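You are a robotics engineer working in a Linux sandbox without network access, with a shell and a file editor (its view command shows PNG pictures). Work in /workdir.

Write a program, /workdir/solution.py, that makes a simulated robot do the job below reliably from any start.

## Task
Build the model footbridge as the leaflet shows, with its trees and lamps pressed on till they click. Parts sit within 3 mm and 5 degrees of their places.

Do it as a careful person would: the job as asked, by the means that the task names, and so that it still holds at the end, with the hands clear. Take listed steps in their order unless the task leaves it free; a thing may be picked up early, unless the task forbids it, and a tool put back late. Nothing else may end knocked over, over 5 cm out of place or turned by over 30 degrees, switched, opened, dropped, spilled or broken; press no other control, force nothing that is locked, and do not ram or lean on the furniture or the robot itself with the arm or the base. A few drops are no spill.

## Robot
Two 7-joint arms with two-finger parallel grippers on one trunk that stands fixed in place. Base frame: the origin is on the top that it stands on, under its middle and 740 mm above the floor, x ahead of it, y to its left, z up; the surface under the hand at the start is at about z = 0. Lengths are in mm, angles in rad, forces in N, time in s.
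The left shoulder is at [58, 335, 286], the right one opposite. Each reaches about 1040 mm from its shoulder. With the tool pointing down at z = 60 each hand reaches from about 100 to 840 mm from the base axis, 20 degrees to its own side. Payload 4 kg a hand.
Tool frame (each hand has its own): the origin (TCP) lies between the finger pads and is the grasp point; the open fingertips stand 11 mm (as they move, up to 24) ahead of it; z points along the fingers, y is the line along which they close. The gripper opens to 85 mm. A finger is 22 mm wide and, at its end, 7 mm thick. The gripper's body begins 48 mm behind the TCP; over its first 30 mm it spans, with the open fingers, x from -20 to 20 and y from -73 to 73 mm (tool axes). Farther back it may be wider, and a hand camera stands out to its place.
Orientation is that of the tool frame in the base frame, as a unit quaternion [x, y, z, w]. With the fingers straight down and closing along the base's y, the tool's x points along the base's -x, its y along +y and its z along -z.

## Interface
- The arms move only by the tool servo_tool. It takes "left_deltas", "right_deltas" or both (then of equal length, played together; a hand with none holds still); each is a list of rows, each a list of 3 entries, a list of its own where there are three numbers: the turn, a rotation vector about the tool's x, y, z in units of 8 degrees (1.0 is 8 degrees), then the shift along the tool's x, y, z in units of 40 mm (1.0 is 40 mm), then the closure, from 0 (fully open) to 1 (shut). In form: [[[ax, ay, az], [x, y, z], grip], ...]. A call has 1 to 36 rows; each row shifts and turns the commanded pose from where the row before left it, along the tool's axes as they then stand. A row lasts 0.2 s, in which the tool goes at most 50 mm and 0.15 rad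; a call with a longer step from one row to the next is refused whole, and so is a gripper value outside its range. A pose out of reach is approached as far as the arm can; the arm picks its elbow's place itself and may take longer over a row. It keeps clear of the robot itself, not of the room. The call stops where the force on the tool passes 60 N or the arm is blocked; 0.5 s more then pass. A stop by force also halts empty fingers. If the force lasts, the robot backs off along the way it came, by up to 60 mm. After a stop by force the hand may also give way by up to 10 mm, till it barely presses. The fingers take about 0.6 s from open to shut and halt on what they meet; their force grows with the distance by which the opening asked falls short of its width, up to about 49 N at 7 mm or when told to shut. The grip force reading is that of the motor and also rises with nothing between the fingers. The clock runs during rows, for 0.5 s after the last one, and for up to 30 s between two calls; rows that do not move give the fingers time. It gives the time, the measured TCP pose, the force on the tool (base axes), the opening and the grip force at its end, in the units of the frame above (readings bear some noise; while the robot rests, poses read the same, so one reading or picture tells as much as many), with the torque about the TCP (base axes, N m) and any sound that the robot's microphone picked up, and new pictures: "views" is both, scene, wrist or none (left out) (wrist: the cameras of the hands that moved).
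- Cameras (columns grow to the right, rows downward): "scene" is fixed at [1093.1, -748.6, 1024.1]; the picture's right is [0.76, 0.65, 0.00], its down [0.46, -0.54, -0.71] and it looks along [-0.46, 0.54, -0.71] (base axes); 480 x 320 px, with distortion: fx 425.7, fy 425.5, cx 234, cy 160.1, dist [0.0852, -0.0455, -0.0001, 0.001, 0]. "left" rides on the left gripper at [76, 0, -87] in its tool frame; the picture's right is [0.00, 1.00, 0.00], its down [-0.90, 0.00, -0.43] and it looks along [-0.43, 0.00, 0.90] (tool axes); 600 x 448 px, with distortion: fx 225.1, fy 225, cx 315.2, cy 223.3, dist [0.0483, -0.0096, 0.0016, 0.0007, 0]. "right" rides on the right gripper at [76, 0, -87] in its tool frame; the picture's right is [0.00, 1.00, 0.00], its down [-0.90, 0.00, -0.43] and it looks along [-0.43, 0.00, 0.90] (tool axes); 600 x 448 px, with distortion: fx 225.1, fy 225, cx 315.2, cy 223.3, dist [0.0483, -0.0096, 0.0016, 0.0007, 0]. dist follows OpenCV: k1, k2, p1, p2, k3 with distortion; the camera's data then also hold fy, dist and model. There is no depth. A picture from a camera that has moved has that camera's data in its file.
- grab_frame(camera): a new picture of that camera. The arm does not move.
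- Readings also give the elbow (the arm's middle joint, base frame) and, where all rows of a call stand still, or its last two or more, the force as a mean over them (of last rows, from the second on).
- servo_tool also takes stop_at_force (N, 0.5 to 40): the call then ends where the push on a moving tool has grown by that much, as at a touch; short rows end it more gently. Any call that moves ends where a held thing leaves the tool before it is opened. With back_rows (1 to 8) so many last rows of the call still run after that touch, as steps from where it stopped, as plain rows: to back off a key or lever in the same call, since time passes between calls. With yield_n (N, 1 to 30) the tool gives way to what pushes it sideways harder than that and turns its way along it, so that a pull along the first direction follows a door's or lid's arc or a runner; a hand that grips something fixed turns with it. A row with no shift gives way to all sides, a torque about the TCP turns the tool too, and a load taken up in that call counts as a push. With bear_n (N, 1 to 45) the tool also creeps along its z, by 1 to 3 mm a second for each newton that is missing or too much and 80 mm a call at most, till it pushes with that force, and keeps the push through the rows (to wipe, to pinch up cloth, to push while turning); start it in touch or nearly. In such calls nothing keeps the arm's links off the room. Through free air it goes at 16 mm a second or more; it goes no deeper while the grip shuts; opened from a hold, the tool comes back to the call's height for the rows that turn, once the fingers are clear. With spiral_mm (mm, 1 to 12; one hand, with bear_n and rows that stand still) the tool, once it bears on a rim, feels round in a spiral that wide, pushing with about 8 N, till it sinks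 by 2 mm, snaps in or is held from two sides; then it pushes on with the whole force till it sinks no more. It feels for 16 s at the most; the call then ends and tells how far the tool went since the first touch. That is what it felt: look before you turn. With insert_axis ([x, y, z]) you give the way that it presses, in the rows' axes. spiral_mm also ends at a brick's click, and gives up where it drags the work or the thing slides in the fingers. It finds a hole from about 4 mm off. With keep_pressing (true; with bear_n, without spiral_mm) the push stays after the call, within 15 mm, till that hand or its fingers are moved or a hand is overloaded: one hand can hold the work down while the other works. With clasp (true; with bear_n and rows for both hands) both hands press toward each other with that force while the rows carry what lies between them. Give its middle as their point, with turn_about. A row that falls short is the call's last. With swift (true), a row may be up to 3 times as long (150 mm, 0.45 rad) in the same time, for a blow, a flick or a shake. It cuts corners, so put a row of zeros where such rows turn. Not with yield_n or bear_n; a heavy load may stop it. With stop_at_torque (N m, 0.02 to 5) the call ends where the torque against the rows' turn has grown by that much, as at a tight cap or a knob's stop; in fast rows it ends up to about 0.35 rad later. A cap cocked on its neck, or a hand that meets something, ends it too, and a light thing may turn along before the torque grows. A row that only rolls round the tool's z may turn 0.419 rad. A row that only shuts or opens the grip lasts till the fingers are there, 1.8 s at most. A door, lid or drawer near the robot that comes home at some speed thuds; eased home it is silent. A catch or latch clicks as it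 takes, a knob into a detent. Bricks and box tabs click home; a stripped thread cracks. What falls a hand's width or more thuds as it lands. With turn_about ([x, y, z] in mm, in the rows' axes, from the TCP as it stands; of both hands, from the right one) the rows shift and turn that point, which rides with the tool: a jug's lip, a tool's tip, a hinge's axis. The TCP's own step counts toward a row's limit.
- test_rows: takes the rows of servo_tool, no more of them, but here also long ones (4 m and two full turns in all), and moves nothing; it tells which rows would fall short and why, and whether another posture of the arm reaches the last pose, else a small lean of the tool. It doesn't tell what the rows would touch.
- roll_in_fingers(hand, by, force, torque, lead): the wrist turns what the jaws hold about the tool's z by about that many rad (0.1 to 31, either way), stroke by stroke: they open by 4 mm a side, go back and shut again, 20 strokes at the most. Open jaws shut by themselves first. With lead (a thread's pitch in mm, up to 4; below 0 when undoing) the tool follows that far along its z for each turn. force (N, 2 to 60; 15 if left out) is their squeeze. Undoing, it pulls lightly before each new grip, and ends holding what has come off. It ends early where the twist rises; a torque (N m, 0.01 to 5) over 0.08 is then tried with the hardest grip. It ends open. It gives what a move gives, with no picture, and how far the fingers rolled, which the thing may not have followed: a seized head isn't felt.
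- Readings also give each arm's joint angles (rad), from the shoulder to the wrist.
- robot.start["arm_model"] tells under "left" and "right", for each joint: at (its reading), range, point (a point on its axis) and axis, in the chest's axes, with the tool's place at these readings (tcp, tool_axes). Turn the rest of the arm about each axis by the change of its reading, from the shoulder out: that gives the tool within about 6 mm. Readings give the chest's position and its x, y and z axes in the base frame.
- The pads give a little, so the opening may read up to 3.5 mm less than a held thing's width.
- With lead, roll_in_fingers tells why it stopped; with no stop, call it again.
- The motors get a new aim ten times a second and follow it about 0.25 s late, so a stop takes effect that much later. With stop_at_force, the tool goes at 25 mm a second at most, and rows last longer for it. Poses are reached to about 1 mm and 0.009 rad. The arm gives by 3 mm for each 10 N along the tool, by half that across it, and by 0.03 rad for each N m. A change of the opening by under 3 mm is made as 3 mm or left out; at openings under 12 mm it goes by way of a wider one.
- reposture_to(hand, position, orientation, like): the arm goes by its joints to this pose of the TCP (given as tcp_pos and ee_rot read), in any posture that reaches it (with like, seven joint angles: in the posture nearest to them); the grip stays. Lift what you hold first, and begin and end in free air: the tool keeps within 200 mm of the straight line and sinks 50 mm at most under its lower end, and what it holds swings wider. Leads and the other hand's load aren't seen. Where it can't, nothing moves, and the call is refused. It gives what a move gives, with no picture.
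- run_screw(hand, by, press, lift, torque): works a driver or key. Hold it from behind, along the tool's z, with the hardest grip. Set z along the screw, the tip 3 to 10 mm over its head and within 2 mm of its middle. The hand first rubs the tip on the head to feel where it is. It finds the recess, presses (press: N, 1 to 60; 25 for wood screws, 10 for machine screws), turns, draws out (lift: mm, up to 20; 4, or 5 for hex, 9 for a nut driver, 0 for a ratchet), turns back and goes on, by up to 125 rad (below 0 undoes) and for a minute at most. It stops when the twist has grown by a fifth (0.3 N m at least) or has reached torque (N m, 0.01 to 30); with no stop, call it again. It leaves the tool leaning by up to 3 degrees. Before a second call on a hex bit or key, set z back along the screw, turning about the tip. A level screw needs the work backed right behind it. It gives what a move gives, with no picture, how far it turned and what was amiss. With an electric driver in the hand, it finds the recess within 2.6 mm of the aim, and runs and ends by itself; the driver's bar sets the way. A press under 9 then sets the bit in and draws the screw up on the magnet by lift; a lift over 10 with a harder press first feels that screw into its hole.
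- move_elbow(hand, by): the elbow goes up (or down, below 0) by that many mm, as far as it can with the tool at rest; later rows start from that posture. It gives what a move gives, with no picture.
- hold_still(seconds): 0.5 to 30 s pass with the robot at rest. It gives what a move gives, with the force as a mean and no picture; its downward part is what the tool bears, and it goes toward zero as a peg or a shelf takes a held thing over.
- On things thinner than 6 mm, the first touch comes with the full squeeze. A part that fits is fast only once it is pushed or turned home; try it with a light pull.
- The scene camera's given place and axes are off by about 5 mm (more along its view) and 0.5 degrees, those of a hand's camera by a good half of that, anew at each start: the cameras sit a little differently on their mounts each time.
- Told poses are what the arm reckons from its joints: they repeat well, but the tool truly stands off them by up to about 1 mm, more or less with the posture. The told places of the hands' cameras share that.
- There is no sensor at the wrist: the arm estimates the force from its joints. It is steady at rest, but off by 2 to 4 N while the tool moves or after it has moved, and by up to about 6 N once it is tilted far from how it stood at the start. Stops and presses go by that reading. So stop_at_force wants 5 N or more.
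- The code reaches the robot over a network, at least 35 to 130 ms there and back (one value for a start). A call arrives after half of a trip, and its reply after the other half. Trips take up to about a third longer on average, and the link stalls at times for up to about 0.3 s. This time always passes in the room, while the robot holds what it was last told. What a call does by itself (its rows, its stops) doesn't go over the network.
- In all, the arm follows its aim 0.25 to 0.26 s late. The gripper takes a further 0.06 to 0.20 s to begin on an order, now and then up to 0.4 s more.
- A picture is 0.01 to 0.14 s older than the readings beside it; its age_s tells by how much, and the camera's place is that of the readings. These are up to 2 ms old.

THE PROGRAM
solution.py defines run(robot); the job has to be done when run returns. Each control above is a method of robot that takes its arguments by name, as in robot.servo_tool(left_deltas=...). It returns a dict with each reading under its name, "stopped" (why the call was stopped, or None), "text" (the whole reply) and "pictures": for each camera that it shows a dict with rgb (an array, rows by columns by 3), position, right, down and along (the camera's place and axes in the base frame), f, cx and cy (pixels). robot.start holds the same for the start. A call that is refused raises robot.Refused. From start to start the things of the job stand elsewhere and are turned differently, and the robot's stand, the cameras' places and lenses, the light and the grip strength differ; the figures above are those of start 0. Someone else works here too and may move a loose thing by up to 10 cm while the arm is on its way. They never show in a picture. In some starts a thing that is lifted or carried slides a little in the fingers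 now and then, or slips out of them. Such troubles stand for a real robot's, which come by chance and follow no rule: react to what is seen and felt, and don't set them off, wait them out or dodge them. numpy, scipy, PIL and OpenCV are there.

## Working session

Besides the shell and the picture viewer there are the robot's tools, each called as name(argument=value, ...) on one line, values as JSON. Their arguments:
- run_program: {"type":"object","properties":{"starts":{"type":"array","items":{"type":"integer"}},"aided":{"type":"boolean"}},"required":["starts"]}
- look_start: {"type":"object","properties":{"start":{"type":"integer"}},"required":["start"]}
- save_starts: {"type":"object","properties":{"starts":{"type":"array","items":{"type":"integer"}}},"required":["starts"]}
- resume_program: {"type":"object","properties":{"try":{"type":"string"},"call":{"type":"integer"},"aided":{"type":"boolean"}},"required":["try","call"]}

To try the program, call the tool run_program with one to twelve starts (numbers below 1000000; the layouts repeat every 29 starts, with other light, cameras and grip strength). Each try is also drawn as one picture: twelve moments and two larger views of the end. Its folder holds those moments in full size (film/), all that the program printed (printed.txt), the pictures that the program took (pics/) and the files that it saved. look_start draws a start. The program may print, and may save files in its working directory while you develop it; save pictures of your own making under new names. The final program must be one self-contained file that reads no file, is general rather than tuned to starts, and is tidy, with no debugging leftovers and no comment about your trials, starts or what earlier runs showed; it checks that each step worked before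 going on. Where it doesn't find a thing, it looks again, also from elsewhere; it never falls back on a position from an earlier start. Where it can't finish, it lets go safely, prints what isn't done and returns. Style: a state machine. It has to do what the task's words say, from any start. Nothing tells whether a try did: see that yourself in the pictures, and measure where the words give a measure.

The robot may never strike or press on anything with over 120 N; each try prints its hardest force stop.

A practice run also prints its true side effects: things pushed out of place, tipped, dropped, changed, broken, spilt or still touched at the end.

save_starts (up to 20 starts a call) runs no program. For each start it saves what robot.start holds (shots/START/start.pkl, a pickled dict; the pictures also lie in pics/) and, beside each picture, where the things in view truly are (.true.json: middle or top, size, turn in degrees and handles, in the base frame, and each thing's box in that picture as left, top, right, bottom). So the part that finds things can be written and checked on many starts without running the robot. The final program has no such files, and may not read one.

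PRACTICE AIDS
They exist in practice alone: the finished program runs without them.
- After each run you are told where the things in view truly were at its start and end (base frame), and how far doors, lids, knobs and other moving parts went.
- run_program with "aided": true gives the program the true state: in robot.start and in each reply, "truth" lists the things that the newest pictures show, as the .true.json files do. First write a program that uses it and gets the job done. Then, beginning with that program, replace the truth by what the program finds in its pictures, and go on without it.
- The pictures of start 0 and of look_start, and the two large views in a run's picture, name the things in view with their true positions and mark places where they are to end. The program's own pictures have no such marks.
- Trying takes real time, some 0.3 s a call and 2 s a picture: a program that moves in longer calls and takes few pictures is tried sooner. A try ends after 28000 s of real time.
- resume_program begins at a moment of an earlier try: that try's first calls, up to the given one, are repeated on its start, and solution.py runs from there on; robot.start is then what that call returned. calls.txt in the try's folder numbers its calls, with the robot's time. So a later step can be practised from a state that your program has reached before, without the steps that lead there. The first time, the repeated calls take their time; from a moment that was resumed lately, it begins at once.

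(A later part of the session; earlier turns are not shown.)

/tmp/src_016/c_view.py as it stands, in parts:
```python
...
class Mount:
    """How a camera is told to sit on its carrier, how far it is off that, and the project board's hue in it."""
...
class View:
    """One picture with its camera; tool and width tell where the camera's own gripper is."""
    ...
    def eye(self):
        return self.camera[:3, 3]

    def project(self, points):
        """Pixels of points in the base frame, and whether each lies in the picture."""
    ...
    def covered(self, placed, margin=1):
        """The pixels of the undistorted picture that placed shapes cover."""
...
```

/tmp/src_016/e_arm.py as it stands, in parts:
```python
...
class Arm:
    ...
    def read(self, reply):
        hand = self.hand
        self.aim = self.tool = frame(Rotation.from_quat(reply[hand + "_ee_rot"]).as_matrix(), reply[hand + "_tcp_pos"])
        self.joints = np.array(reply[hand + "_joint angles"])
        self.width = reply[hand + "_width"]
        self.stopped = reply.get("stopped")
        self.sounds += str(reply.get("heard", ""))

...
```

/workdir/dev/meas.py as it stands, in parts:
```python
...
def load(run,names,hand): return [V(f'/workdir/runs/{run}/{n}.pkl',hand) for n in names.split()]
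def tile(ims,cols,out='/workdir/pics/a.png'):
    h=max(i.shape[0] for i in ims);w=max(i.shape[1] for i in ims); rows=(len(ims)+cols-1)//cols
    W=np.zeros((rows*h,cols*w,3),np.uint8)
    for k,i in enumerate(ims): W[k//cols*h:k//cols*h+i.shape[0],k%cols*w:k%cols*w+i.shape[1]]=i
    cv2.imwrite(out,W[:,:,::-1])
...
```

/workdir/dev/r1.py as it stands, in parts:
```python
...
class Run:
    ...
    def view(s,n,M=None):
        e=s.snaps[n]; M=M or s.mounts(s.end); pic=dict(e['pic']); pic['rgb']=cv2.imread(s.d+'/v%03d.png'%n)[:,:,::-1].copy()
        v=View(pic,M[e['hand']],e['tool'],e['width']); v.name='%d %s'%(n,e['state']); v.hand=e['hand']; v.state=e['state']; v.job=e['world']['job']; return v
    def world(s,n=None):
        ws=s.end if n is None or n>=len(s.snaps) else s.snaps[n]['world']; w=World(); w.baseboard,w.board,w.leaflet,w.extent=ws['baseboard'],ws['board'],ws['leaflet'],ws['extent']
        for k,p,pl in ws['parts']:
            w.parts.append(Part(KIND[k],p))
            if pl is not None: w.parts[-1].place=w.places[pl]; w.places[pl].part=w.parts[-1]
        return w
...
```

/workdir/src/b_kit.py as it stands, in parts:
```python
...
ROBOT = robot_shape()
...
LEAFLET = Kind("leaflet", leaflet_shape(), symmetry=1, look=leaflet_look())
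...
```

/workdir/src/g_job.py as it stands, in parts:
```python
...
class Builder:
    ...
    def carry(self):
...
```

View /workdir/pics/a.png

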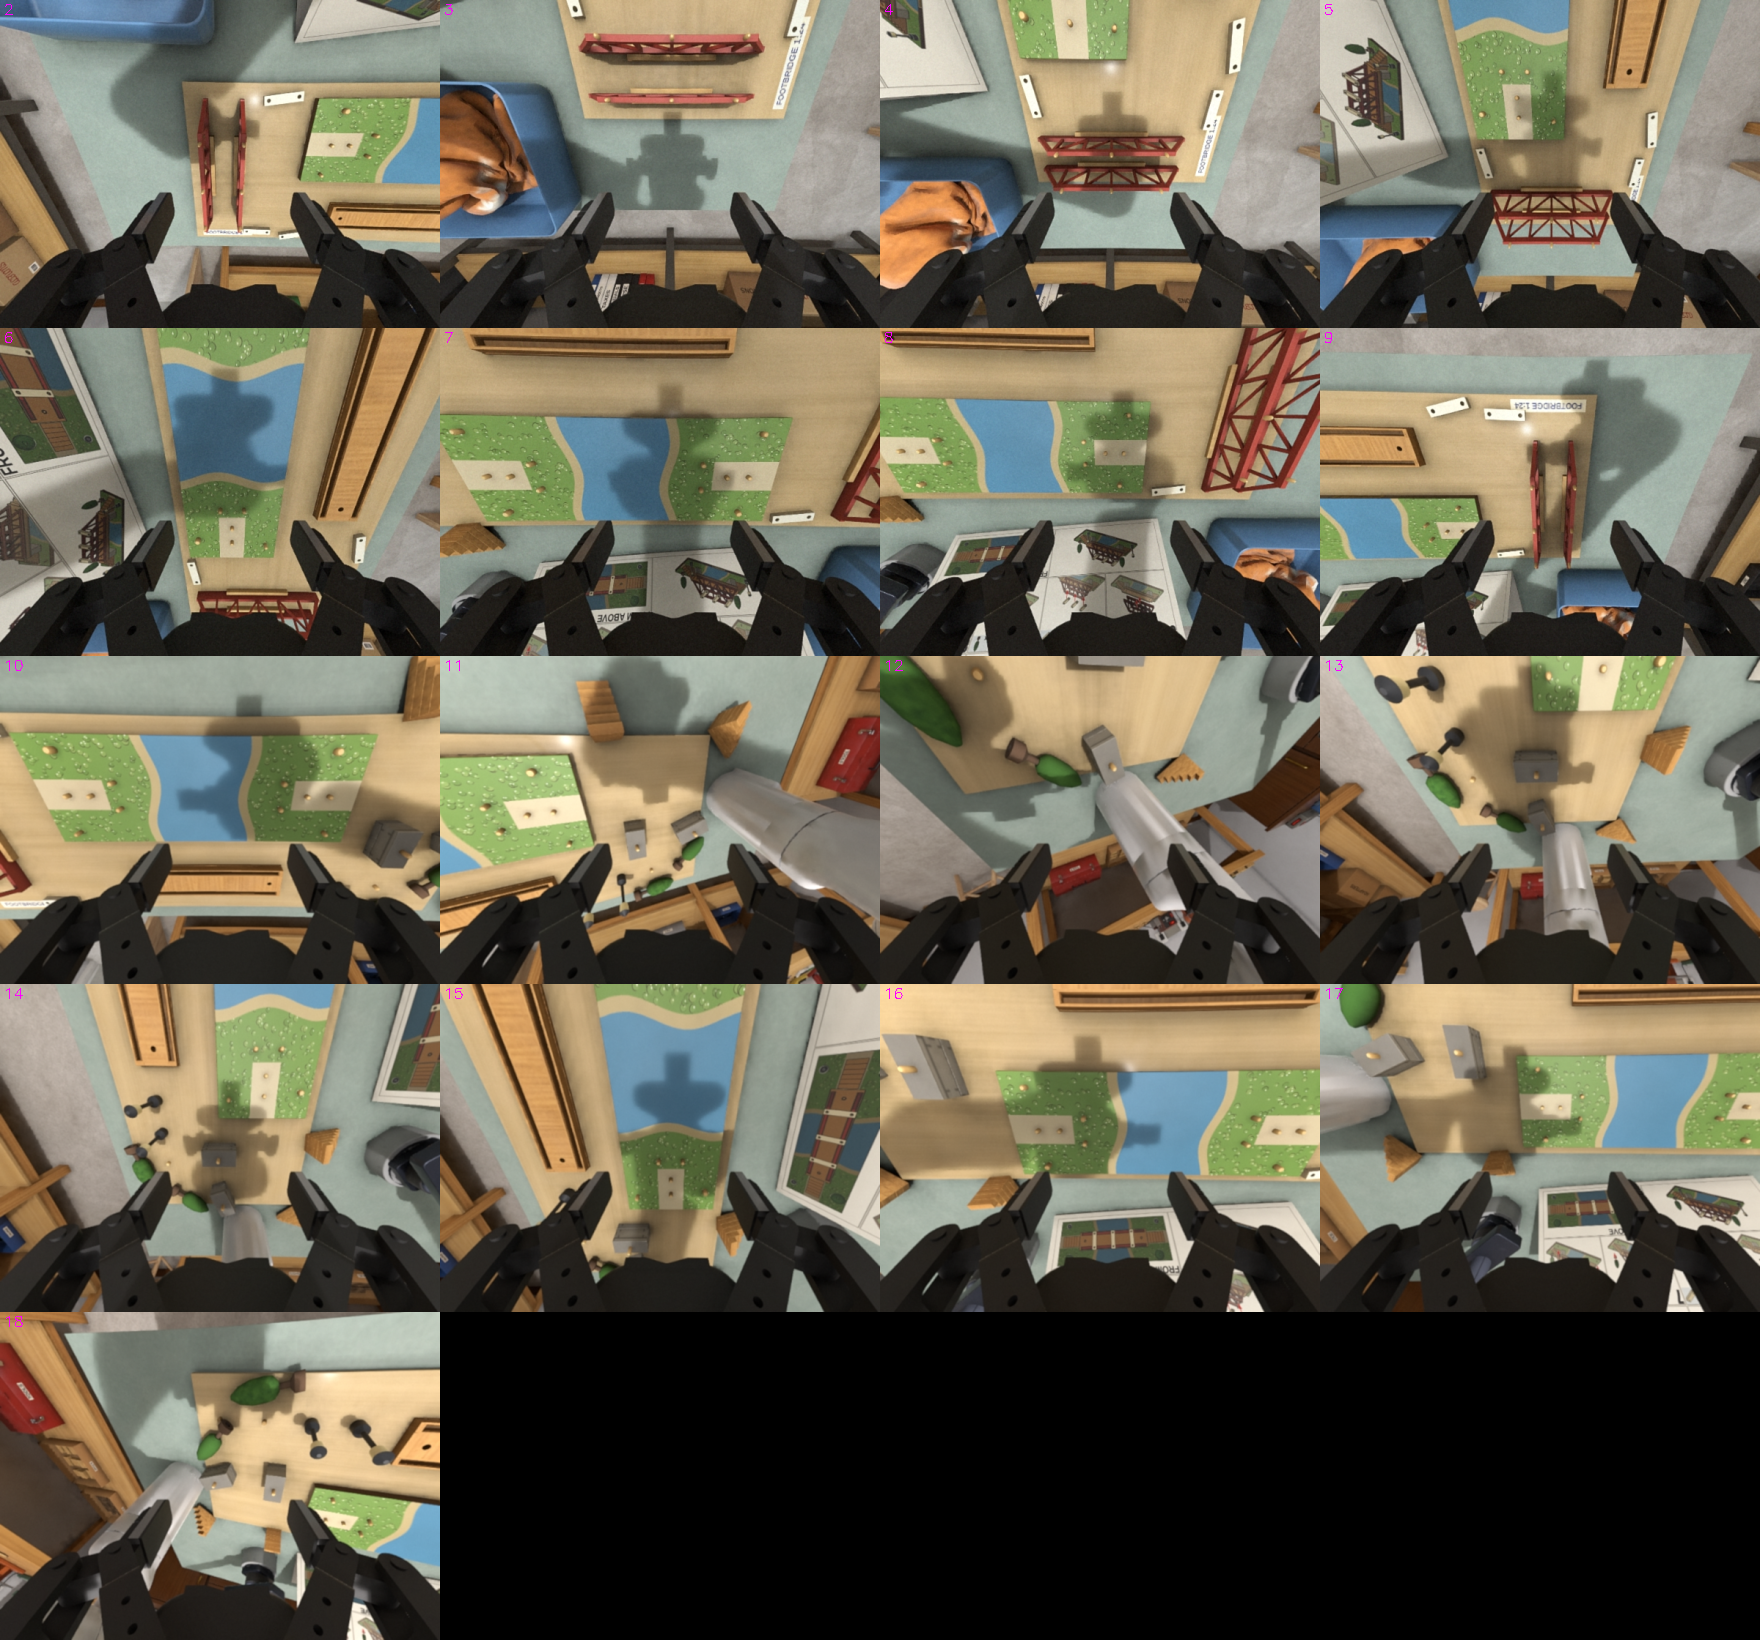

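```bash
cd /workdir; cat dev/s6.py; cat dev/meas.py | head -40; python dev/s7.py 018_start40 lamp 2>&1 | tail -40; cp pics/a.png pics/b.png
```

```text
exec(open('/workdir/dev/r1.py').read())
import json
# s6.py mode runs... : the first survey again, offline (mode b: bench only)
def truths(s):
    T={}
    for f in glob.glob('/workdir/shots/%d/pics/*.true.json'%(s%29 if s%29!=14 else 43)):
        J=json.load(open(f)); J=J if isinstance(J,list) else [x for v in J.values() if isinstance(v,list) for x in v]
        for t in J:
            if isinstance(t,dict) and 'centre' in t: T[t['name'],tuple(np.round(t['centre'],-1))]=t
    return list(T.values())
def first_survey(r):
    ns=list(itertools.takewhile(lambda n:r.snaps[n]['state'] in('survey','locate') and n<20,range(len(r.snaps))))
    ws=r.snaps[ns[-1]+1]['world']; M=r.mounts(r.end)
    for h in M: M[h].error=ws['mounts'][h][0]; M[h].board_hue=np.array([0.12,-0.3])
    vs=[r.view(n,M) for n in ns]; [v.colours() for v in vs]; w=World(); w.baseboard=ws['baseboard']; return w,vs[2:]
if A2:
  for name in A2[1:]:
    r=Run(name); w,vs=first_survey(r); t0=time.time(); ok=w.find_bench(vs); line=name
    bl=[v.covered([(BASEBOARD.shape,w.baseboard)],2) for v in vs]
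    for k,p in((BOARD,w.board),(LEAFLET,w.leaflet)):
        if p is None: line+=' NONE'; continue
        t,s=Palette(vs,k.look,bl).sums(p[None]); line+=' | %s %.0f c%.2f e%.2f'%(p[:2,3].round(),heading(p[:3,0]),t[0]/s[0],edge_support(vs,k.shape,p,[(BASEBOARD.shape,w.baseboard)])[0])
    line+=' %s'%np.round(w.extent)
    if A2[0]!='b':
        w.find_missing(vs)
        for k in KIND.values(): line+='\n   '+k.name+''.join(' %s t%.0f s%.2f c%.2f'%(p.middle.round(),angle_between(p.pose[:3,2],Z),p.seen.support,p.seen.colour) for p in w.loose(k))+' MISS'*w.missing(k)
    print(line,'%.0fs'%(time.time()-t0),flush=True)
import sys,pickle,glob,time
for f in sorted(glob.glob('/workdir/src/*.py')): exec(compile(open(f).read(),f,'exec'))
np.set_printoptions(precision=2, suppress=True, linewidth=160)
def V(f,hand):
    d=pickle.load(open(f,'rb')); L=d['last']
    tool=frame(Rotation.from_quat(L[hand+'_ee_rot']).as_matrix(),L[hand+'_tcp_pos'])
    v=View(d['pic'],MOUNT[hand],tool,L[hand+'_width']); v.name=f.split('/')[-1][:-4]; v.hand=hand; v.last=L
    return v
def ortho(s,T,x0,x1,y0,y1,res):
    xs=np.arange(x0,x1,res);ys=np.arange(y1,y0,-res); gx,gy=np.meshgrid(xs,ys)
    u,ok=s.project(carry(T,np.c_[gx.ravel(),gy.ravel(),0*gx.ravel()])); u[~ok]=-100; u=u.reshape(*gx.shape,2).astype(np.float32)
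    return cv2.remap(np.ascontiguousarray(s.rgb),u[...,0],u[...,1],cv2.INTER_CUBIC)
def grid(im,x0,x1,y0,y1,res,step=10):
    im=im.copy(); o=im.copy()
    for x in np.arange(np.ceil(x0/step)*step,x1,step):
        c=int(round((x-x0)/res)); cv2.line(o,(c,0),(c,im.shape[0]),(0,255,255),1); cv2.putText(im,'%d'%x,(c+2,12),0,0.4,(255,0,255),1);cv2.putText(o,'%d'%x,(c+2,12),0,0.4,(255,0,255),1)
    for y in np.arange(np.ceil(y0/step)*step,y1,step):
        r=int(round((y1-y)/res)); cv2.line(o,(0,r),(im.shape[1],r),(0,255,255),1); cv2.putText(im,'%d'%y,(2,r-2),0,0.4,(255,0,255),1);cv2.putText(o,'%d'%y,(2,r-2),0,0.4,(255,0,255),1)
    return cv2.addWeighted(im,0.65,o,0.35,0)
def og(v,T,x0,x1,y0,y1,res,step=10,gain=1): return grid(np.clip(ortho(v,T,x0,x1,y0,y1,res)*float(gain),0,255).astype(np.uint8),x0,x1,y0,y1,res,step)
def load(run,names,hand): return [V(f'/workdir/runs/{run}/{n}.pkl',hand) for n in names.split()]
def tile(ims,cols,out='/workdir/pics/a.png'):
    h=max(i.shape[0] for i in ims);w=max(i.shape[1] for i in ims); rows=(len(ims)+cols-1)//cols
    W=np.zeros((rows*h,cols*w,3),np.uint8)
    for k,i in enumerate(ims): W[k//cols*h:k//cols*h+i.shape[0],k%cols*w:k%cols*w+i.shape[1]]=i
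    cv2.imwrite(out,W[:,:,::-1])
def overlay(v,items,size=470,others=(),pad=8,box=None,gain=1):
    us=[visible_edges(v,s,T,others)[1] for s,T in items]; al=np.vstack(us)
    if box is None:
        if len(al)==0: return np.zeros((size,size,3),np.uint8)
        c=(al.min(0)+al.max(0))/2; r=(al.max(0)-al.min(0)).max()/2+pad
    else: c,r=np.array(box[:2]),box[2]
    sc=size/(2*r); M=np.array([[sc,0,size/2-sc*c[0]],[0,sc,size/2-sc*c[1]]])
    im=cv2.warpAffine(np.clip(v.rgb*float(gain),0,255).astype(np.uint8),M,(size,size),flags=cv2.INTER_CUBIC)
    for k,u in enumerate(us):
        for p in u@M[:,:2].T+M[:,2]: cv2.circle(im,tuple(np.round(p*16).astype(int)),14,[(0,255,255),(255,0,255),(255,255,0),(255,255,255)][k%4],-1,cv2.LINE_AA,4)
    cv2.putText(im,getattr(v,'name',''),(3,14),0,0.5,(255,0,255),1)
    return im
def show(T): 
    return '%s rot %s'%(T[:3,3],np.degrees(Rotation.from_matrix(T[:3,:3]).as_euler('xyz')))
found None
 guess [-26. -55.  42.] [0. 0. 1.] -> [-26. -58.  42.] [0. 0. 1.] s0.16 c0.81 m0.0 False overlaps [] 17
 guess [-10. -46.  54.] [0. 0. 1.] -> [ -8. -46.  54.] [-0. -0.  1.] s0.16 c0.79 m0.0 False overlaps [(13, np.float64(5.0))] 17
 guess [-55. -62.   9.] [0.98 0.21 0.  ] -> [-57. -63.   9.] [ 0.99  0.15 -0.  ] s0.13 c0.75 m0.0 False overlaps [] 17
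 guess [-40. -54.  21.] [0.97 0.23 0.  ] -> [-39. -53.  21.] [ 0.98  0.18 -0.  ] s0.13 c0.76 m0.0 False overlaps [(13, np.float64(4.5))] 17
 guess [-13. -34.  56.] [-0.17  0.37  0.91] -> [-13. -32.  56.] [-0.17  0.33  0.93] s0.14 c0.78 m0.0 False overlaps [(13, np.float64(22.5))] 17
 guess [-19. -35.  55.] [-0.38  0.32  0.86] -> [-18. -33.  55.] [-0.39  0.27  0.88] s0.18 c0.76 m0.0 False overlaps [(13, np.float64(11.2))] 17
 guess [ -6. -34.  53.] [0.11 0.42 0.9 ] -> [ -6. -33.  53.] [0.1  0.39 0.92] s0.13 c0.78 m0.0 False overlaps [(13, np.float64(29.7))] 17
 guess [-26. -58.  42.] [0. 0. 1.] -> [-27. -58.  42.] [ 0. -0.  1.] s0.16 c0.80 m0.0 False overlaps [] 17
 guess [-25. -67.  43.] [ 0.04 -0.09  1.  ] -> [-25. -65.  42.] [ 0. -0.  1.] s0.12 c0.43 m0.0 False overlaps [] 17
 guess [-16. -61.  44.] [0.1  0.2  0.97] -> [-15. -65.  44.] [0.09 0.25 0.97] s0.23 c0.01 m0.0 False overlaps [] 17
 guess [-29. -56.  43.] [ 0.08 -0.05  1.  ] -> [-28. -59.  42.] [ 0. -0.  1.] s0.17 c0.76 m0.0 False overlaps [] 17
 guess [-16. -67.  43.] [0.12 0.26 0.96] -> [-15. -68.  44.] [0.12 0.21 0.97] s0.23 c0.02 m0.0 False overlaps [] 17
 guess [-16. -65.  44.] [0.06 0.25 0.97] -> [-16. -67.  45.] [0.06 0.19 0.98] s0.22 c-0.02 m0.0 False overlaps [] 17
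 guess [-16. -66.  44.] [0.07 0.23 0.97] -> [-16. -67.  44.] [0.06 0.2  0.98] s0.22 c-0.04 m0.0 False overlaps [] 17
 guess [-15. -65.  44.] [0.22 0.22 0.95] -> [-13. -68.  44.] [0.2  0.22 0.96] s0.23 c0.14 m0.0 False overlaps [] 17
 guess [-24. -53.  42.] [0. 0. 1.] -> [-19. -53.  42.] [-0. -0.  1.] s0.18 c0.69 m0.0 False overlaps [] 17
 guess [-29. -59.  42.] [0. 0. 1.] -> [-31. -62.  42.] [0. 0. 1.] s0.19 c0.75 m0.0 False overlaps [] 17
 guess [-10. -46.  54.] [0. 0. 1.] -> [ -8. -46.  54.] [-0. -0.  1.] s0.16 c0.79 m0.0 False overlaps [(13, np.float64(5.2))] 17
 guess [-53. -62.   9.] [0.98 0.22 0.  ] -> [-52. -61.   9.] [ 0.98  0.2  -0.  ] s0.15 c0.74 m0.0 False overlaps [] 17
 guess [-59. -61.   9.] [-0.98 -0.2   0.  ] -> [-64. -59.   9.] [-1.   -0.04 -0.  ] s0.22 c0.80 m0.1 False overlaps [] 17
 guess [-37. -54.  21.] [0.98 0.22 0.  ] -> [-37. -52.  21.] [ 0.98  0.2  -0.  ] s0.13 c0.76 m0.0 False overlaps [(13, np.float64(5.6))] 17
 guess [-45. -54.  21.] [-0.98 -0.22  0.  ] -> [-44. -51.  21.] [-0.99 -0.15  0.  ] s0.17 c0.81 m0.0 False overlaps [(13, np.float64(7.1))] 17
 guess [-31. -41.  42.] [-0.46  0.32  0.83] -> [-32. -40.  42.] [-0.45  0.28  0.85] s0.17 c0.79 m0.0 False overlaps [] 17
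 guess [-16. -33.  53.] [-0.19  0.42  0.89] -> [-16. -31.  53.] [-0.22  0.39  0.89] s0.14 c0.75 m0.0 False overlaps [(13, np.float64(21.0))] 17
 guess [-23. -35.  48.] [-0.34  0.42  0.84] -> [-24. -35.  48.] [-0.39  0.32  0.86] s0.18 c0.76 m0.0 False overlaps [(13, np.float64(5.0))] 17
 guess [  7. -39.  35.] [0.65 0.33 0.68] -> [  9. -38.  37.] [0.64 0.29 0.71] s0.30 c0.84 m0.9 False overlaps [(13, np.float64(9.4))] 17
 guess [-36. -44.  41.] [-0.55  0.2   0.81] -> [-34. -43.  41.] [-0.54  0.2   0.81] s0.17 c0.78 m0.0 False overlaps [] 17
 guess [  2. -42.  32.] [0.75 0.4  0.53] -> [ -1. -41.  30.] [0.79 0.36 0.5 ] s0.27 c0.84 m0.6 False overlaps [(13, np.float64(12.4))] 17
 guess [-35. -39.  44.] [-0.82  0.21  0.54] -> [-38. -42.  44.] [-0.83  0.2   0.51] s0.21 c0.77 m0.1 False overlaps [(13, np.float64(2.7))] 17
 guess [-33. -54.  30.] [-0.93 -0.34  0.12] -> [-35. -54.  31.] [-0.94 -0.34  0.07] s0.17 c0.80 m0.0 False overlaps [(13, np.float64(12.0))] 17
 guess [  6. -38.  37.] [0.62 0.24 0.74] -> [  8. -39.  37.] [0.65 0.27 0.71] s0.29 c0.84 m0.9 False overlaps [(13, np.float64(8.5))] 17
 guess [ -0. -30.  41.] [0.21 0.52 0.83] -> [  4. -29.  42.] [0.28 0.5  0.81] s0.22 c0.48 m0.1 False overlaps [(13, np.float64(32.0))] 17
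 guess [ 16. -39.  39.] [0.57 0.37 0.73] -> [ 15. -39.  42.] [0.6 0.4 0.7] s0.26 c0.43 m0.4 False overlaps [(13, np.float64(7.6))] 17
 guess [ 11. -41.  37.] [0.6  0.36 0.71] -> [  9. -41.  39.] [0.65 0.37 0.66] s0.25 c0.76 m0.4 False overlaps [(13, np.float64(8.2))] 17
 guess [  7. -38.  37.] [0.65 0.25 0.71] -> [  9. -38.  38.] [0.65 0.28 0.71] s0.30 c0.84 m1.0 False overlaps [(13, np.float64(8.9))] 17
 guess [  3. -37.  38.] [0.57 0.47 0.67] -> [  5. -37.  39.] [0.58 0.43 0.69] s0.24 c0.77 m0.4 False overlaps [(13, np.float64(16.9))] 17
 guess [  9. -39.  37.] [0.64 0.29 0.71] -> [ 10. -37.  38.] [0.64 0.28 0.71] s0.31 c0.84 m1.0 False overlaps [(13, np.float64(9.2))] 17
 guess [ 10. -37.  36.] [0.67 0.21 0.71] -> [  8. -37.  36.] [0.65 0.22 0.73] s0.26 c0.85 m0.5 False overlaps [(13, np.float64(8.7))] 17
found None
```

```bash
cd /workdir; cat > dev/l1.py <<'E'
exec(open('/workdir/dev/r1.py').read())
# l1.py run size n...: leaflet, board and robot over views
r=Run(A2[0]); size=int(A2[1]); w=r.world(21); ims=[]
for n in map(int,A2[2:]):
    v=r.view(n); im=v.rgb.copy()
    flat=cv2.undistort(im,v.matrix,v.dist)
    for things,col in (([(LEAFLET.shape,w.leaflet)],(255,0,255)),([(ROBOT,np.eye(4))],(0,255,255))):
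        m=v.covered(things,0).astype(np.uint8); cs,_=cv2.findContours(m,cv2.RETR_LIST,cv2.CHAIN_APPROX_NONE); cv2.drawContours(flat,cs,-1,col,1)
    cv2.putText(flat,str(n),(3,14),0,0.5,(255,0,255),1)
    ims.append(cv2.resize(flat,(size,size*448//600),interpolation=cv2.INTER_AREA))
tile(ims,1800//size)
E
python dev/l1.py 018_start40 600 0 2 5 6 8 11 14 15 17
```

```text
(no output)
```

View /workdir/pics/a.png

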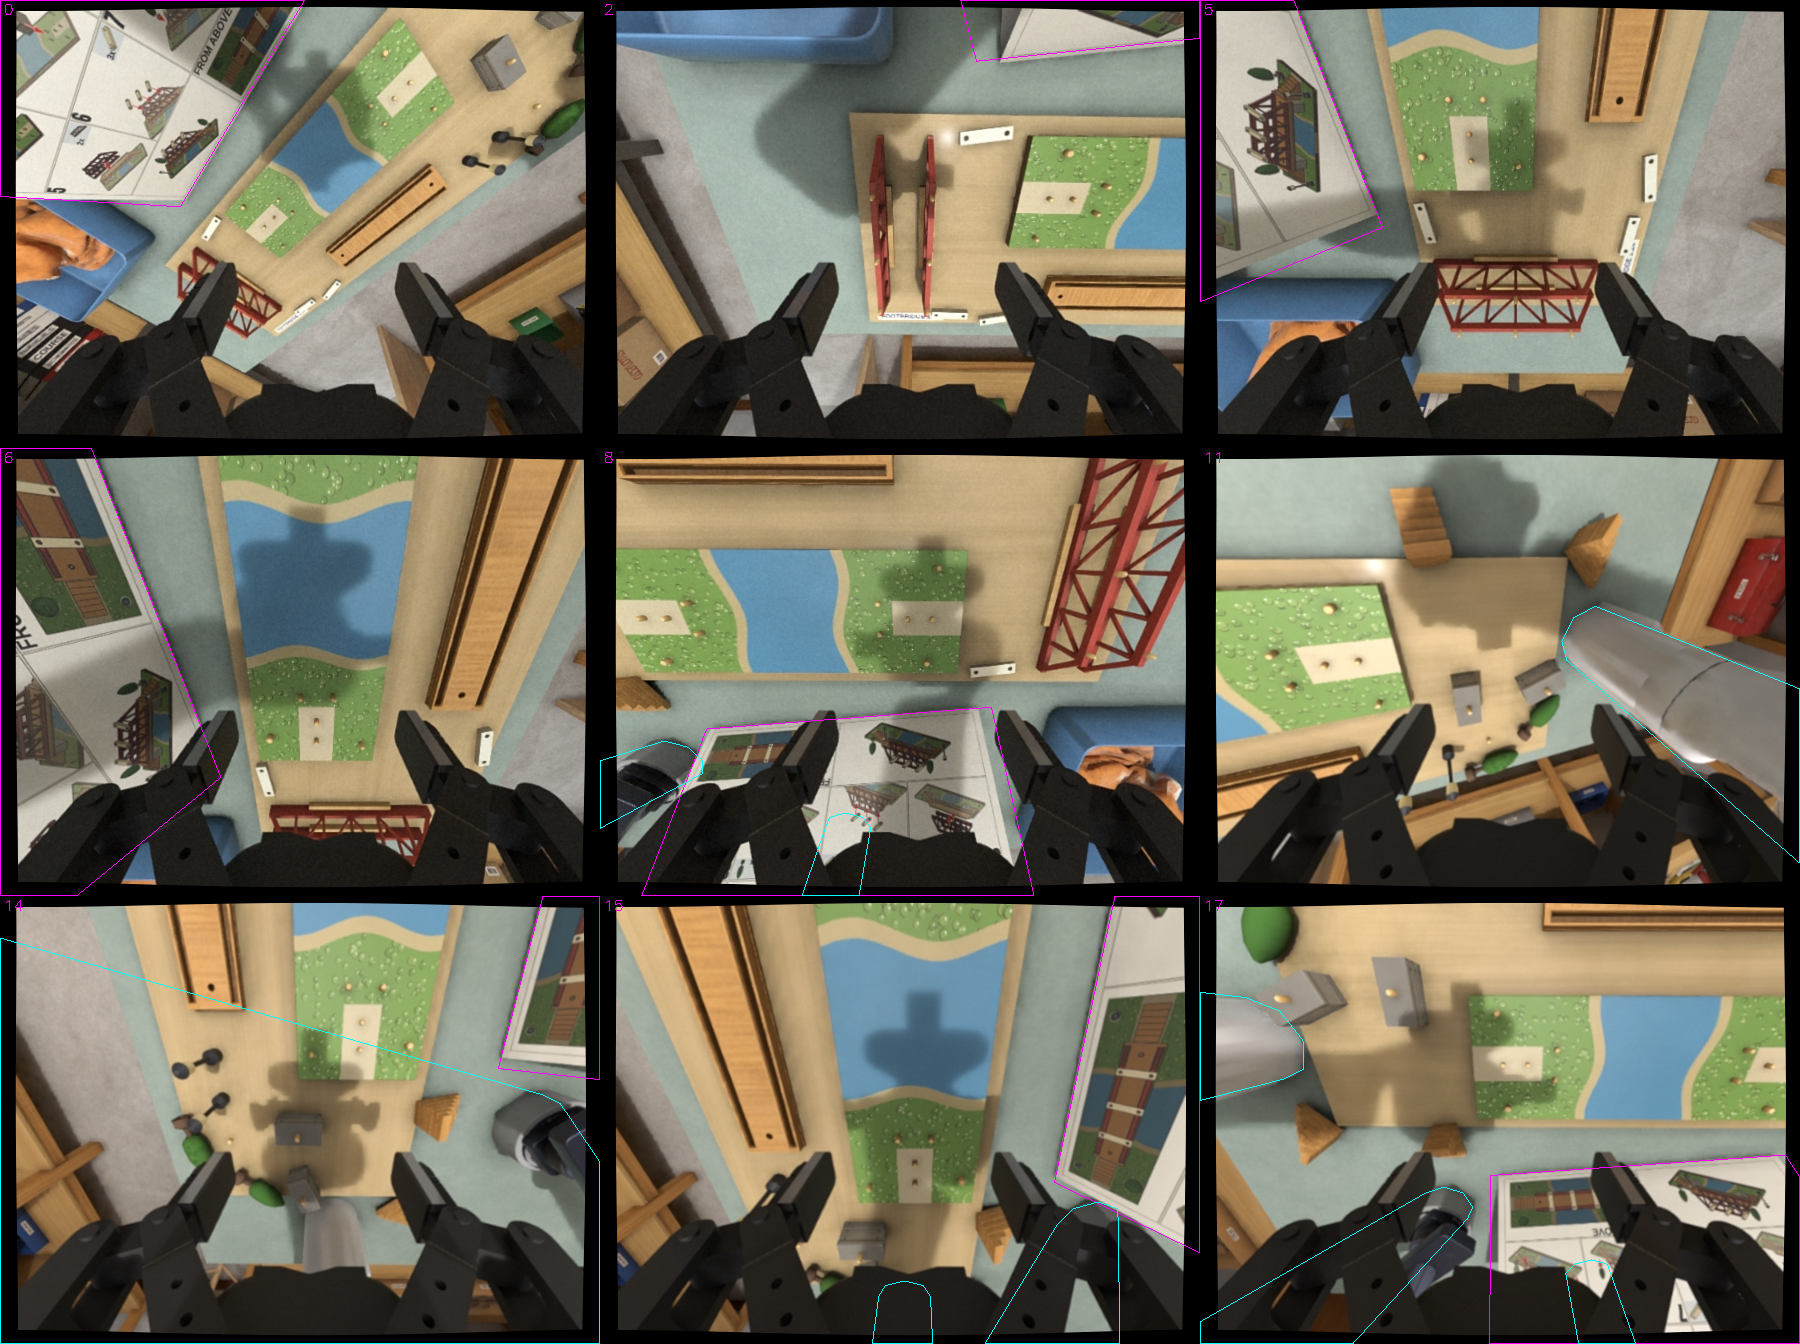

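```bash
cd /workdir; cat > dev/l2.py <<'E'
exec(open('/workdir/dev/r1.py').read())
import json
r=Run(A2[0]); w=r.world(21); ims=[]
print(glob.glob(r.d+'/pics/*scene*'))
J=json.load(open(sorted(glob.glob(r.d+'/pics/*scene*.json'))[0])); print(J)
for f in sorted(glob.glob(r.d+'/film/*.png')):
    if int(f.split('/')[-1][:2]) not in map(int,A2[1:]): continue
    im=cv2.imread(f)[:,:,::-1].copy(); pic=dict(J); pic['rgb']=im
    v=View(pic,Mount(pic)); s=2
    big=cv2.resize(im,None,fx=s,fy=s,interpolation=cv2.INTER_CUBIC)
    pts=carry(w.leaflet,[(-193,-216,268),(3,-216,0),(3,216,0),(-193,216,268)])
    cv2.polylines(big,[np.int32(v.project(pts)[0]*s+0.5)],True,(255,0,255),1)
    ims.append(big[:440,:880])
tile(ims,2)
E
python dev/l2.py 018_start40 0 4 7 8
```

```text
['/workdir/runs/018_start40/pics/001_scene.png', '/workdir/runs/018_start40/pics/000_scene.png', '/workdir/runs/018_start40/pics/000_scene.json', '/workdir/runs/018_start40/pics/001_scene.json']
{'position': [1189.6, 44.2, 789.3], 'right': [-0.0629, 0.998, 0.0], 'down': [0.6516, 0.0411, -0.7575], 'along': [-0.756, -0.0476, -0.6529], 'f': 369.9, 'cx': 234.0, 'cy': 160.1, 'fy': 369.8, 'dist': [0.0852, -0.0455, -0.0001, 0.001, 0], 'model': 'radial', 'age_s': 0.119}
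```

View /workdir/pics/a.png

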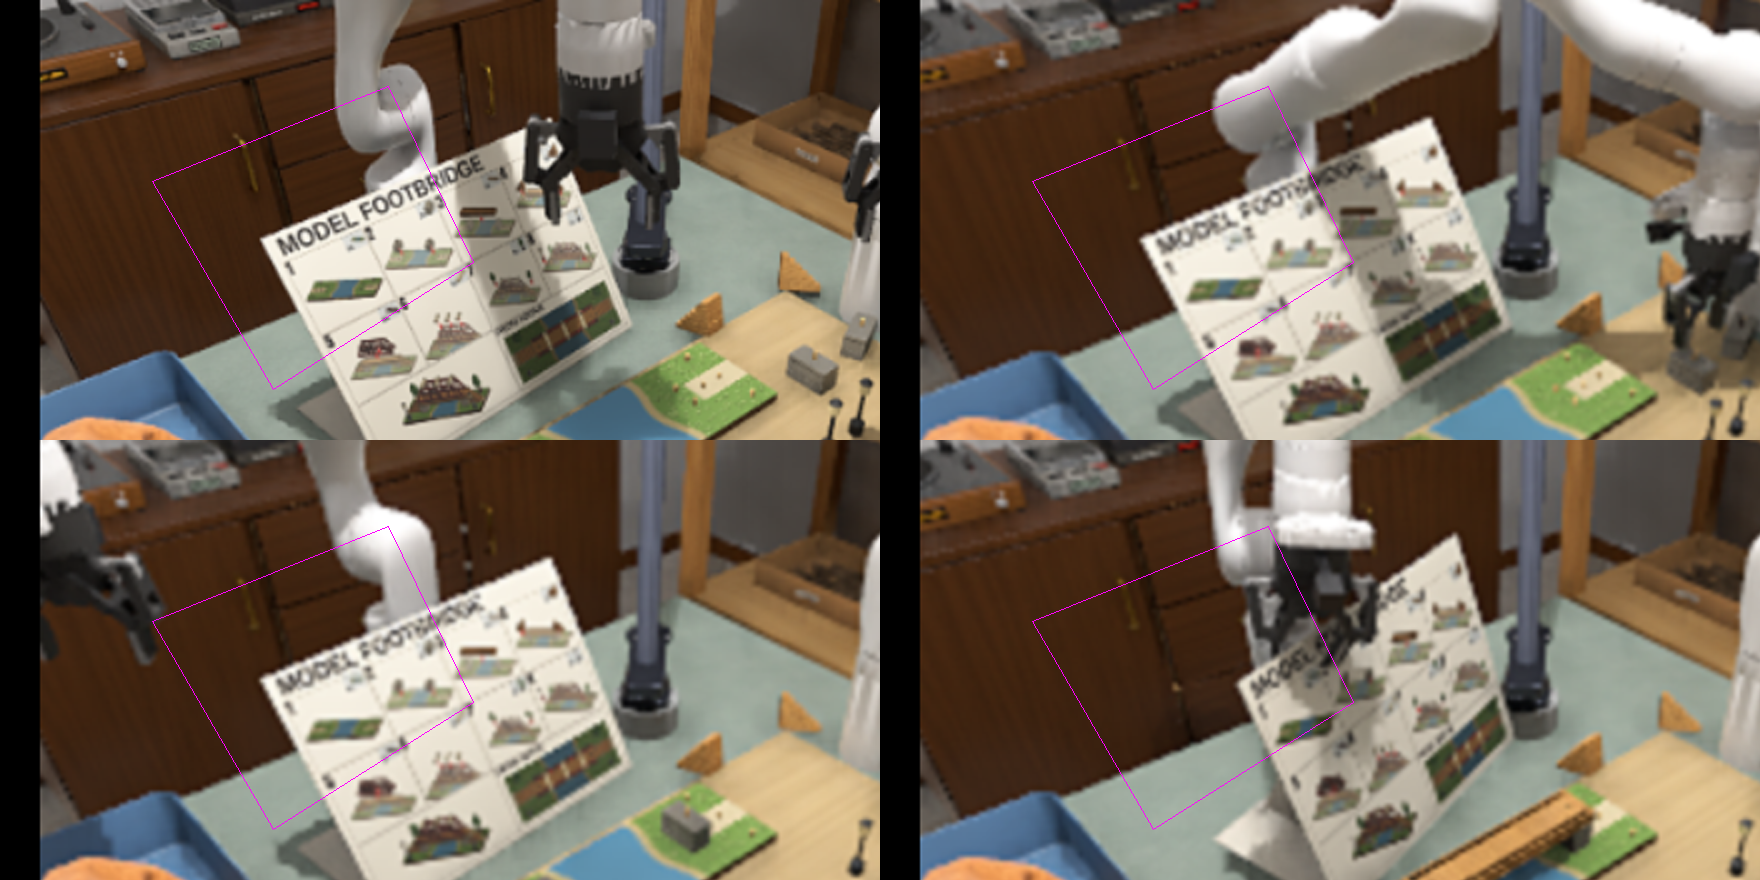

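```bash
cd /workdir; cat > dev/l2.py <<'E'
exec(open('/workdir/dev/r1.py').read())
import json
ims=[]
for name in A2:
    r=Run(name); w=r.world(21)
    f=sorted(glob.glob(r.d+'/pics/*scene*.json'))[0]; J=json.load(open(f))
    im=cv2.imread(f[:-4]+'png')[:,:,::-1].copy(); pic=dict(J); pic['rgb']=im
    v=View(pic,Mount(pic)); s=2
    big=cv2.resize(im,None,fx=s,fy=s,interpolation=cv2.INTER_CUBIC)
    pts=carry(w.leaflet,[(-193,-216,268),(3,-216,0),(3,216,0),(-193,216,268)]); u=v.project(pts)[0]*s+0.5
    cv2.polylines(big,[np.int32(u)],True,(255,0,255),1)
    c=np.int32(u.mean(0)); big=cv2.copyMakeBorder(big,300,300,300,300,0)[c[1]+120:c[1]+480,c[0]+120:c[0]+480].copy()
    cv2.putText(big,name,(3,14),0,0.5,(255,0,255),1)
    ims.append(big)
tile(ims,5)
E
python dev/l2.py 018_start40 018_start2 018_start35 018_start62 016_start29 016_start34 016_start36 016_start38 016_start48 016_start52 016_start57 017_start1 017_start10 017_start17 017_start3 017_start8 $(ls runs | grep 013_ | head -4)
```

```text
(no output)
```

View /workdir/pics/a.png

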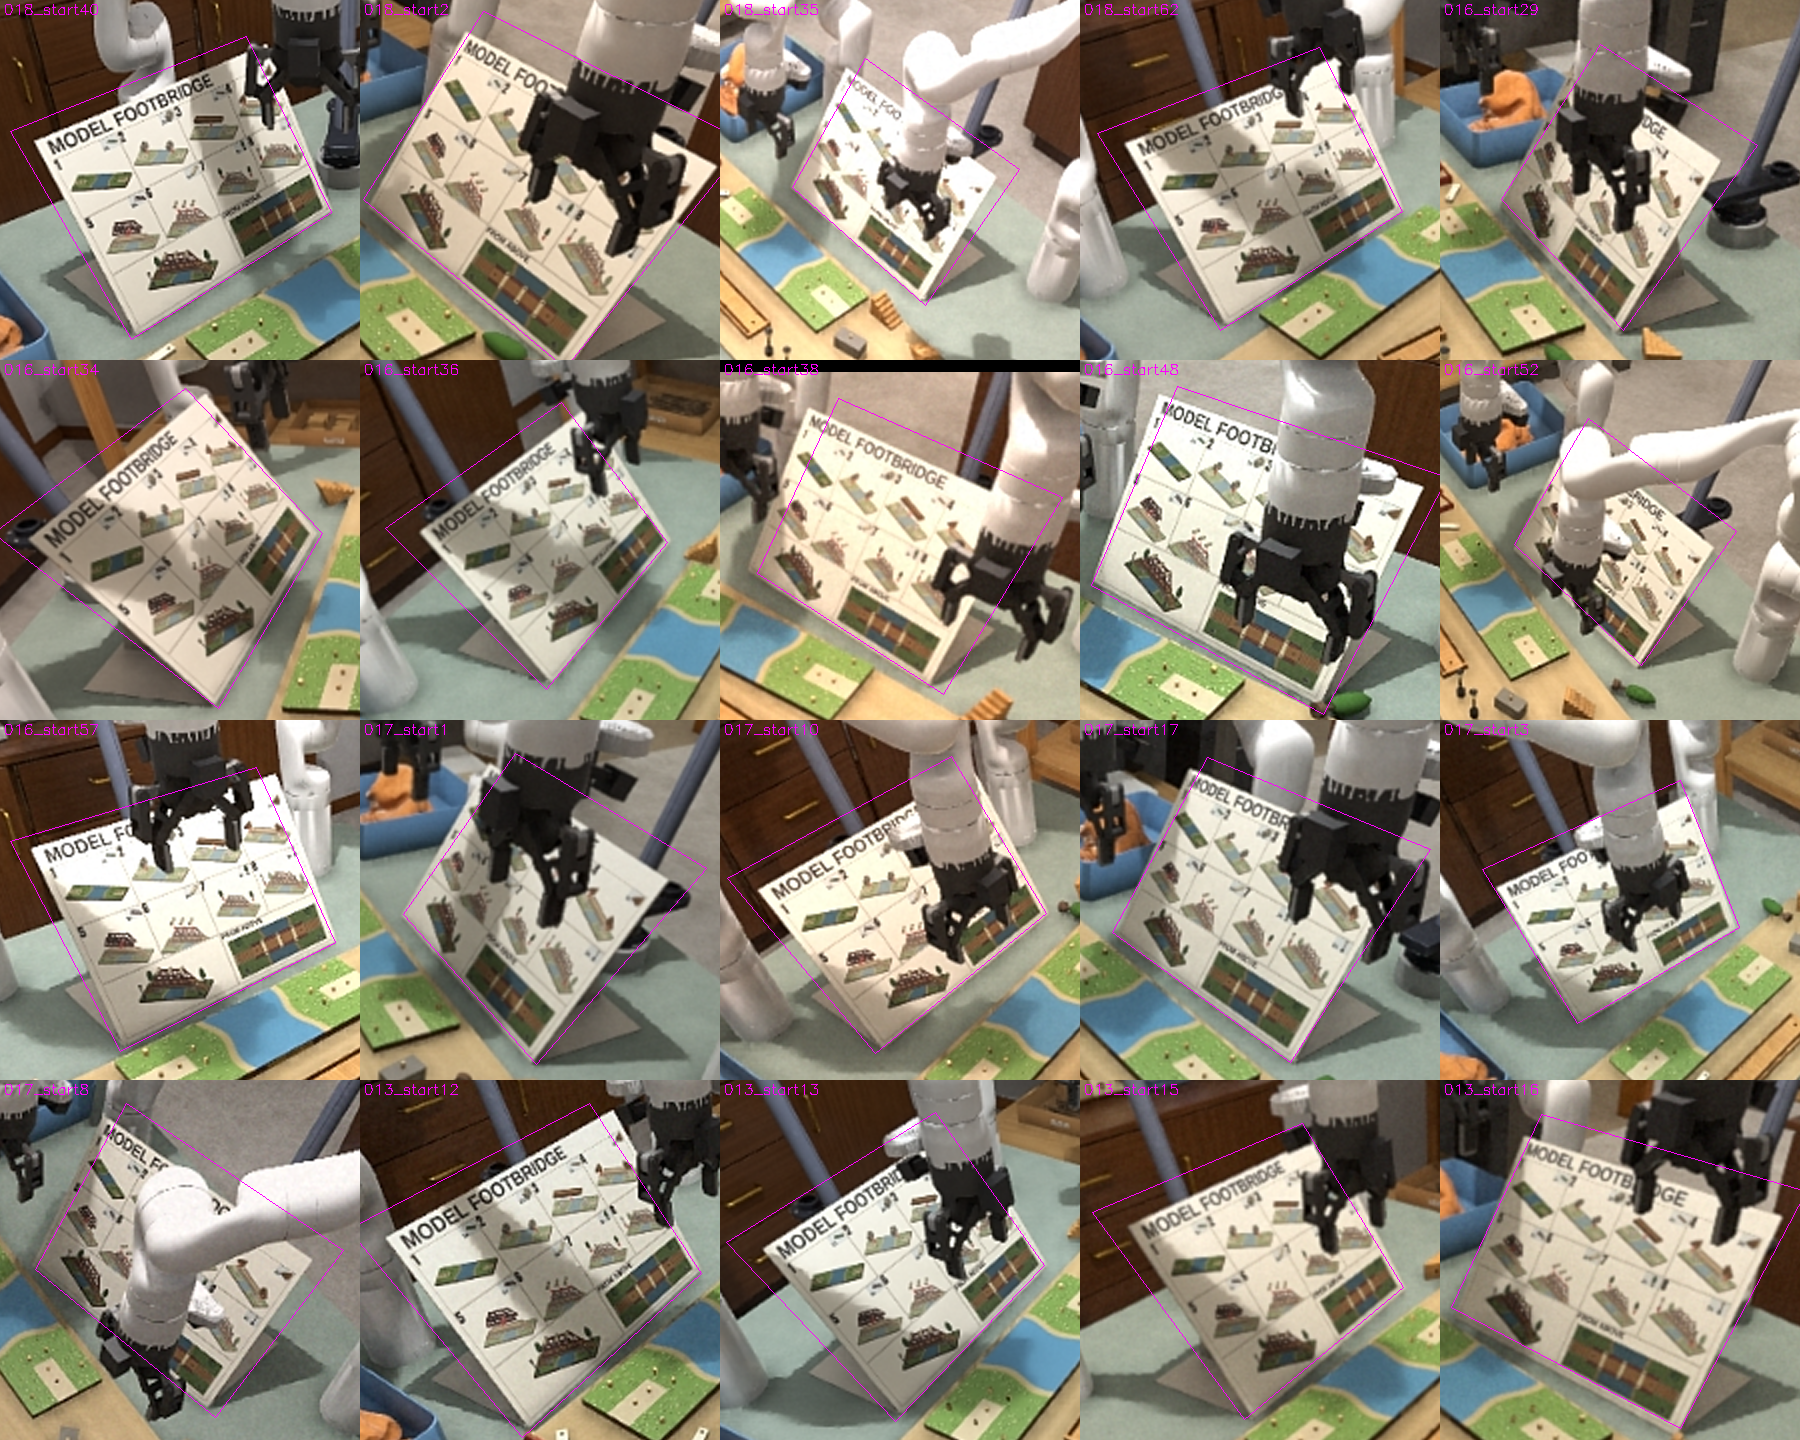

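```bash
cd /workdir; cat > dev/l3.py <<'E'
exec(open('/workdir/dev/r1.py').read())
import json
from scipy.optimize import least_squares
OBS=[('018_start40',-1,35,140),('018_start2',-1,105,32),('018_start2',1,355,162),('018_start35',-1,128,70),('018_start62',-1,44,143),('016_start29',1,280,160),('016_start34',-1,35,187),('016_start34',1,215,32),('016_start36',-1,59,170),('016_start38',-1,88,48),('016_start48',-1,79,33),('016_start48',1,342,126),('016_start52',1,274,185),('013_start12',-1,27,158),('013_start12',1,252,32),('013_start13',-1,43,165),('013_start15',-1,48,145),('017_start10',-1,39,168),('016_start57',-1,33,129),('013_start16',1,342,137),('013_start16',-1,86,55),('017_start17',-1,109,50)]
D=[]
for name,side,x,y in OBS:
    r=Run(name); w=r.world(21)
    f=sorted(glob.glob(r.d+'/pics/*scene*.json'))[0]; J=json.load(open(f))
    pic=dict(J); pic['rgb']=np.zeros((320,480,3),np.uint8); v=View(pic,Mount(pic))
    u=v.project(carry(w.leaflet,[(-193,-216,268),(3,-216,0),(3,216,0),(-193,216,268)]))[0]*2+0.5; c=np.int32(u.mean(0))
    D.append((v,w.leaflet,side,(np.array([x,y])+c-180-0.5)/2))
res=lambda p: np.concatenate([v.project(carry(L,[(p[0],s*p[1],p[2])]))[0][0]-u for v,L,s,u in D])
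o=least_squares(res,[-150,216,270],loss='soft_l1'); print(o.x,res(o.x).reshape(-1,2).round(1).tolist())
E
python dev/l3.py
```

```text
[-141.97  207.94  266.95] [[0.6, 1.8], [-2.0, -5.0], [-2.3, -4.4], [1.0, 0.3], [-0.4, 0.6], [1.8, -4.1], [3.3, -6.2], [-1.0, 0.6], [0.0, 2.1], [6.6, 1.5], [0.4, 2.7], [-0.4, 2.6], [0.0, -1.7], [-1.5, 0.6], [-0.3, 0.4], [-1.0, 2.9], [-0.9, -2.8], [-2.2, 1.1], [0.0, 2.0], [-1.4, -7.3], [-1.4, -5.3], [-0.7, -1.7]]
```

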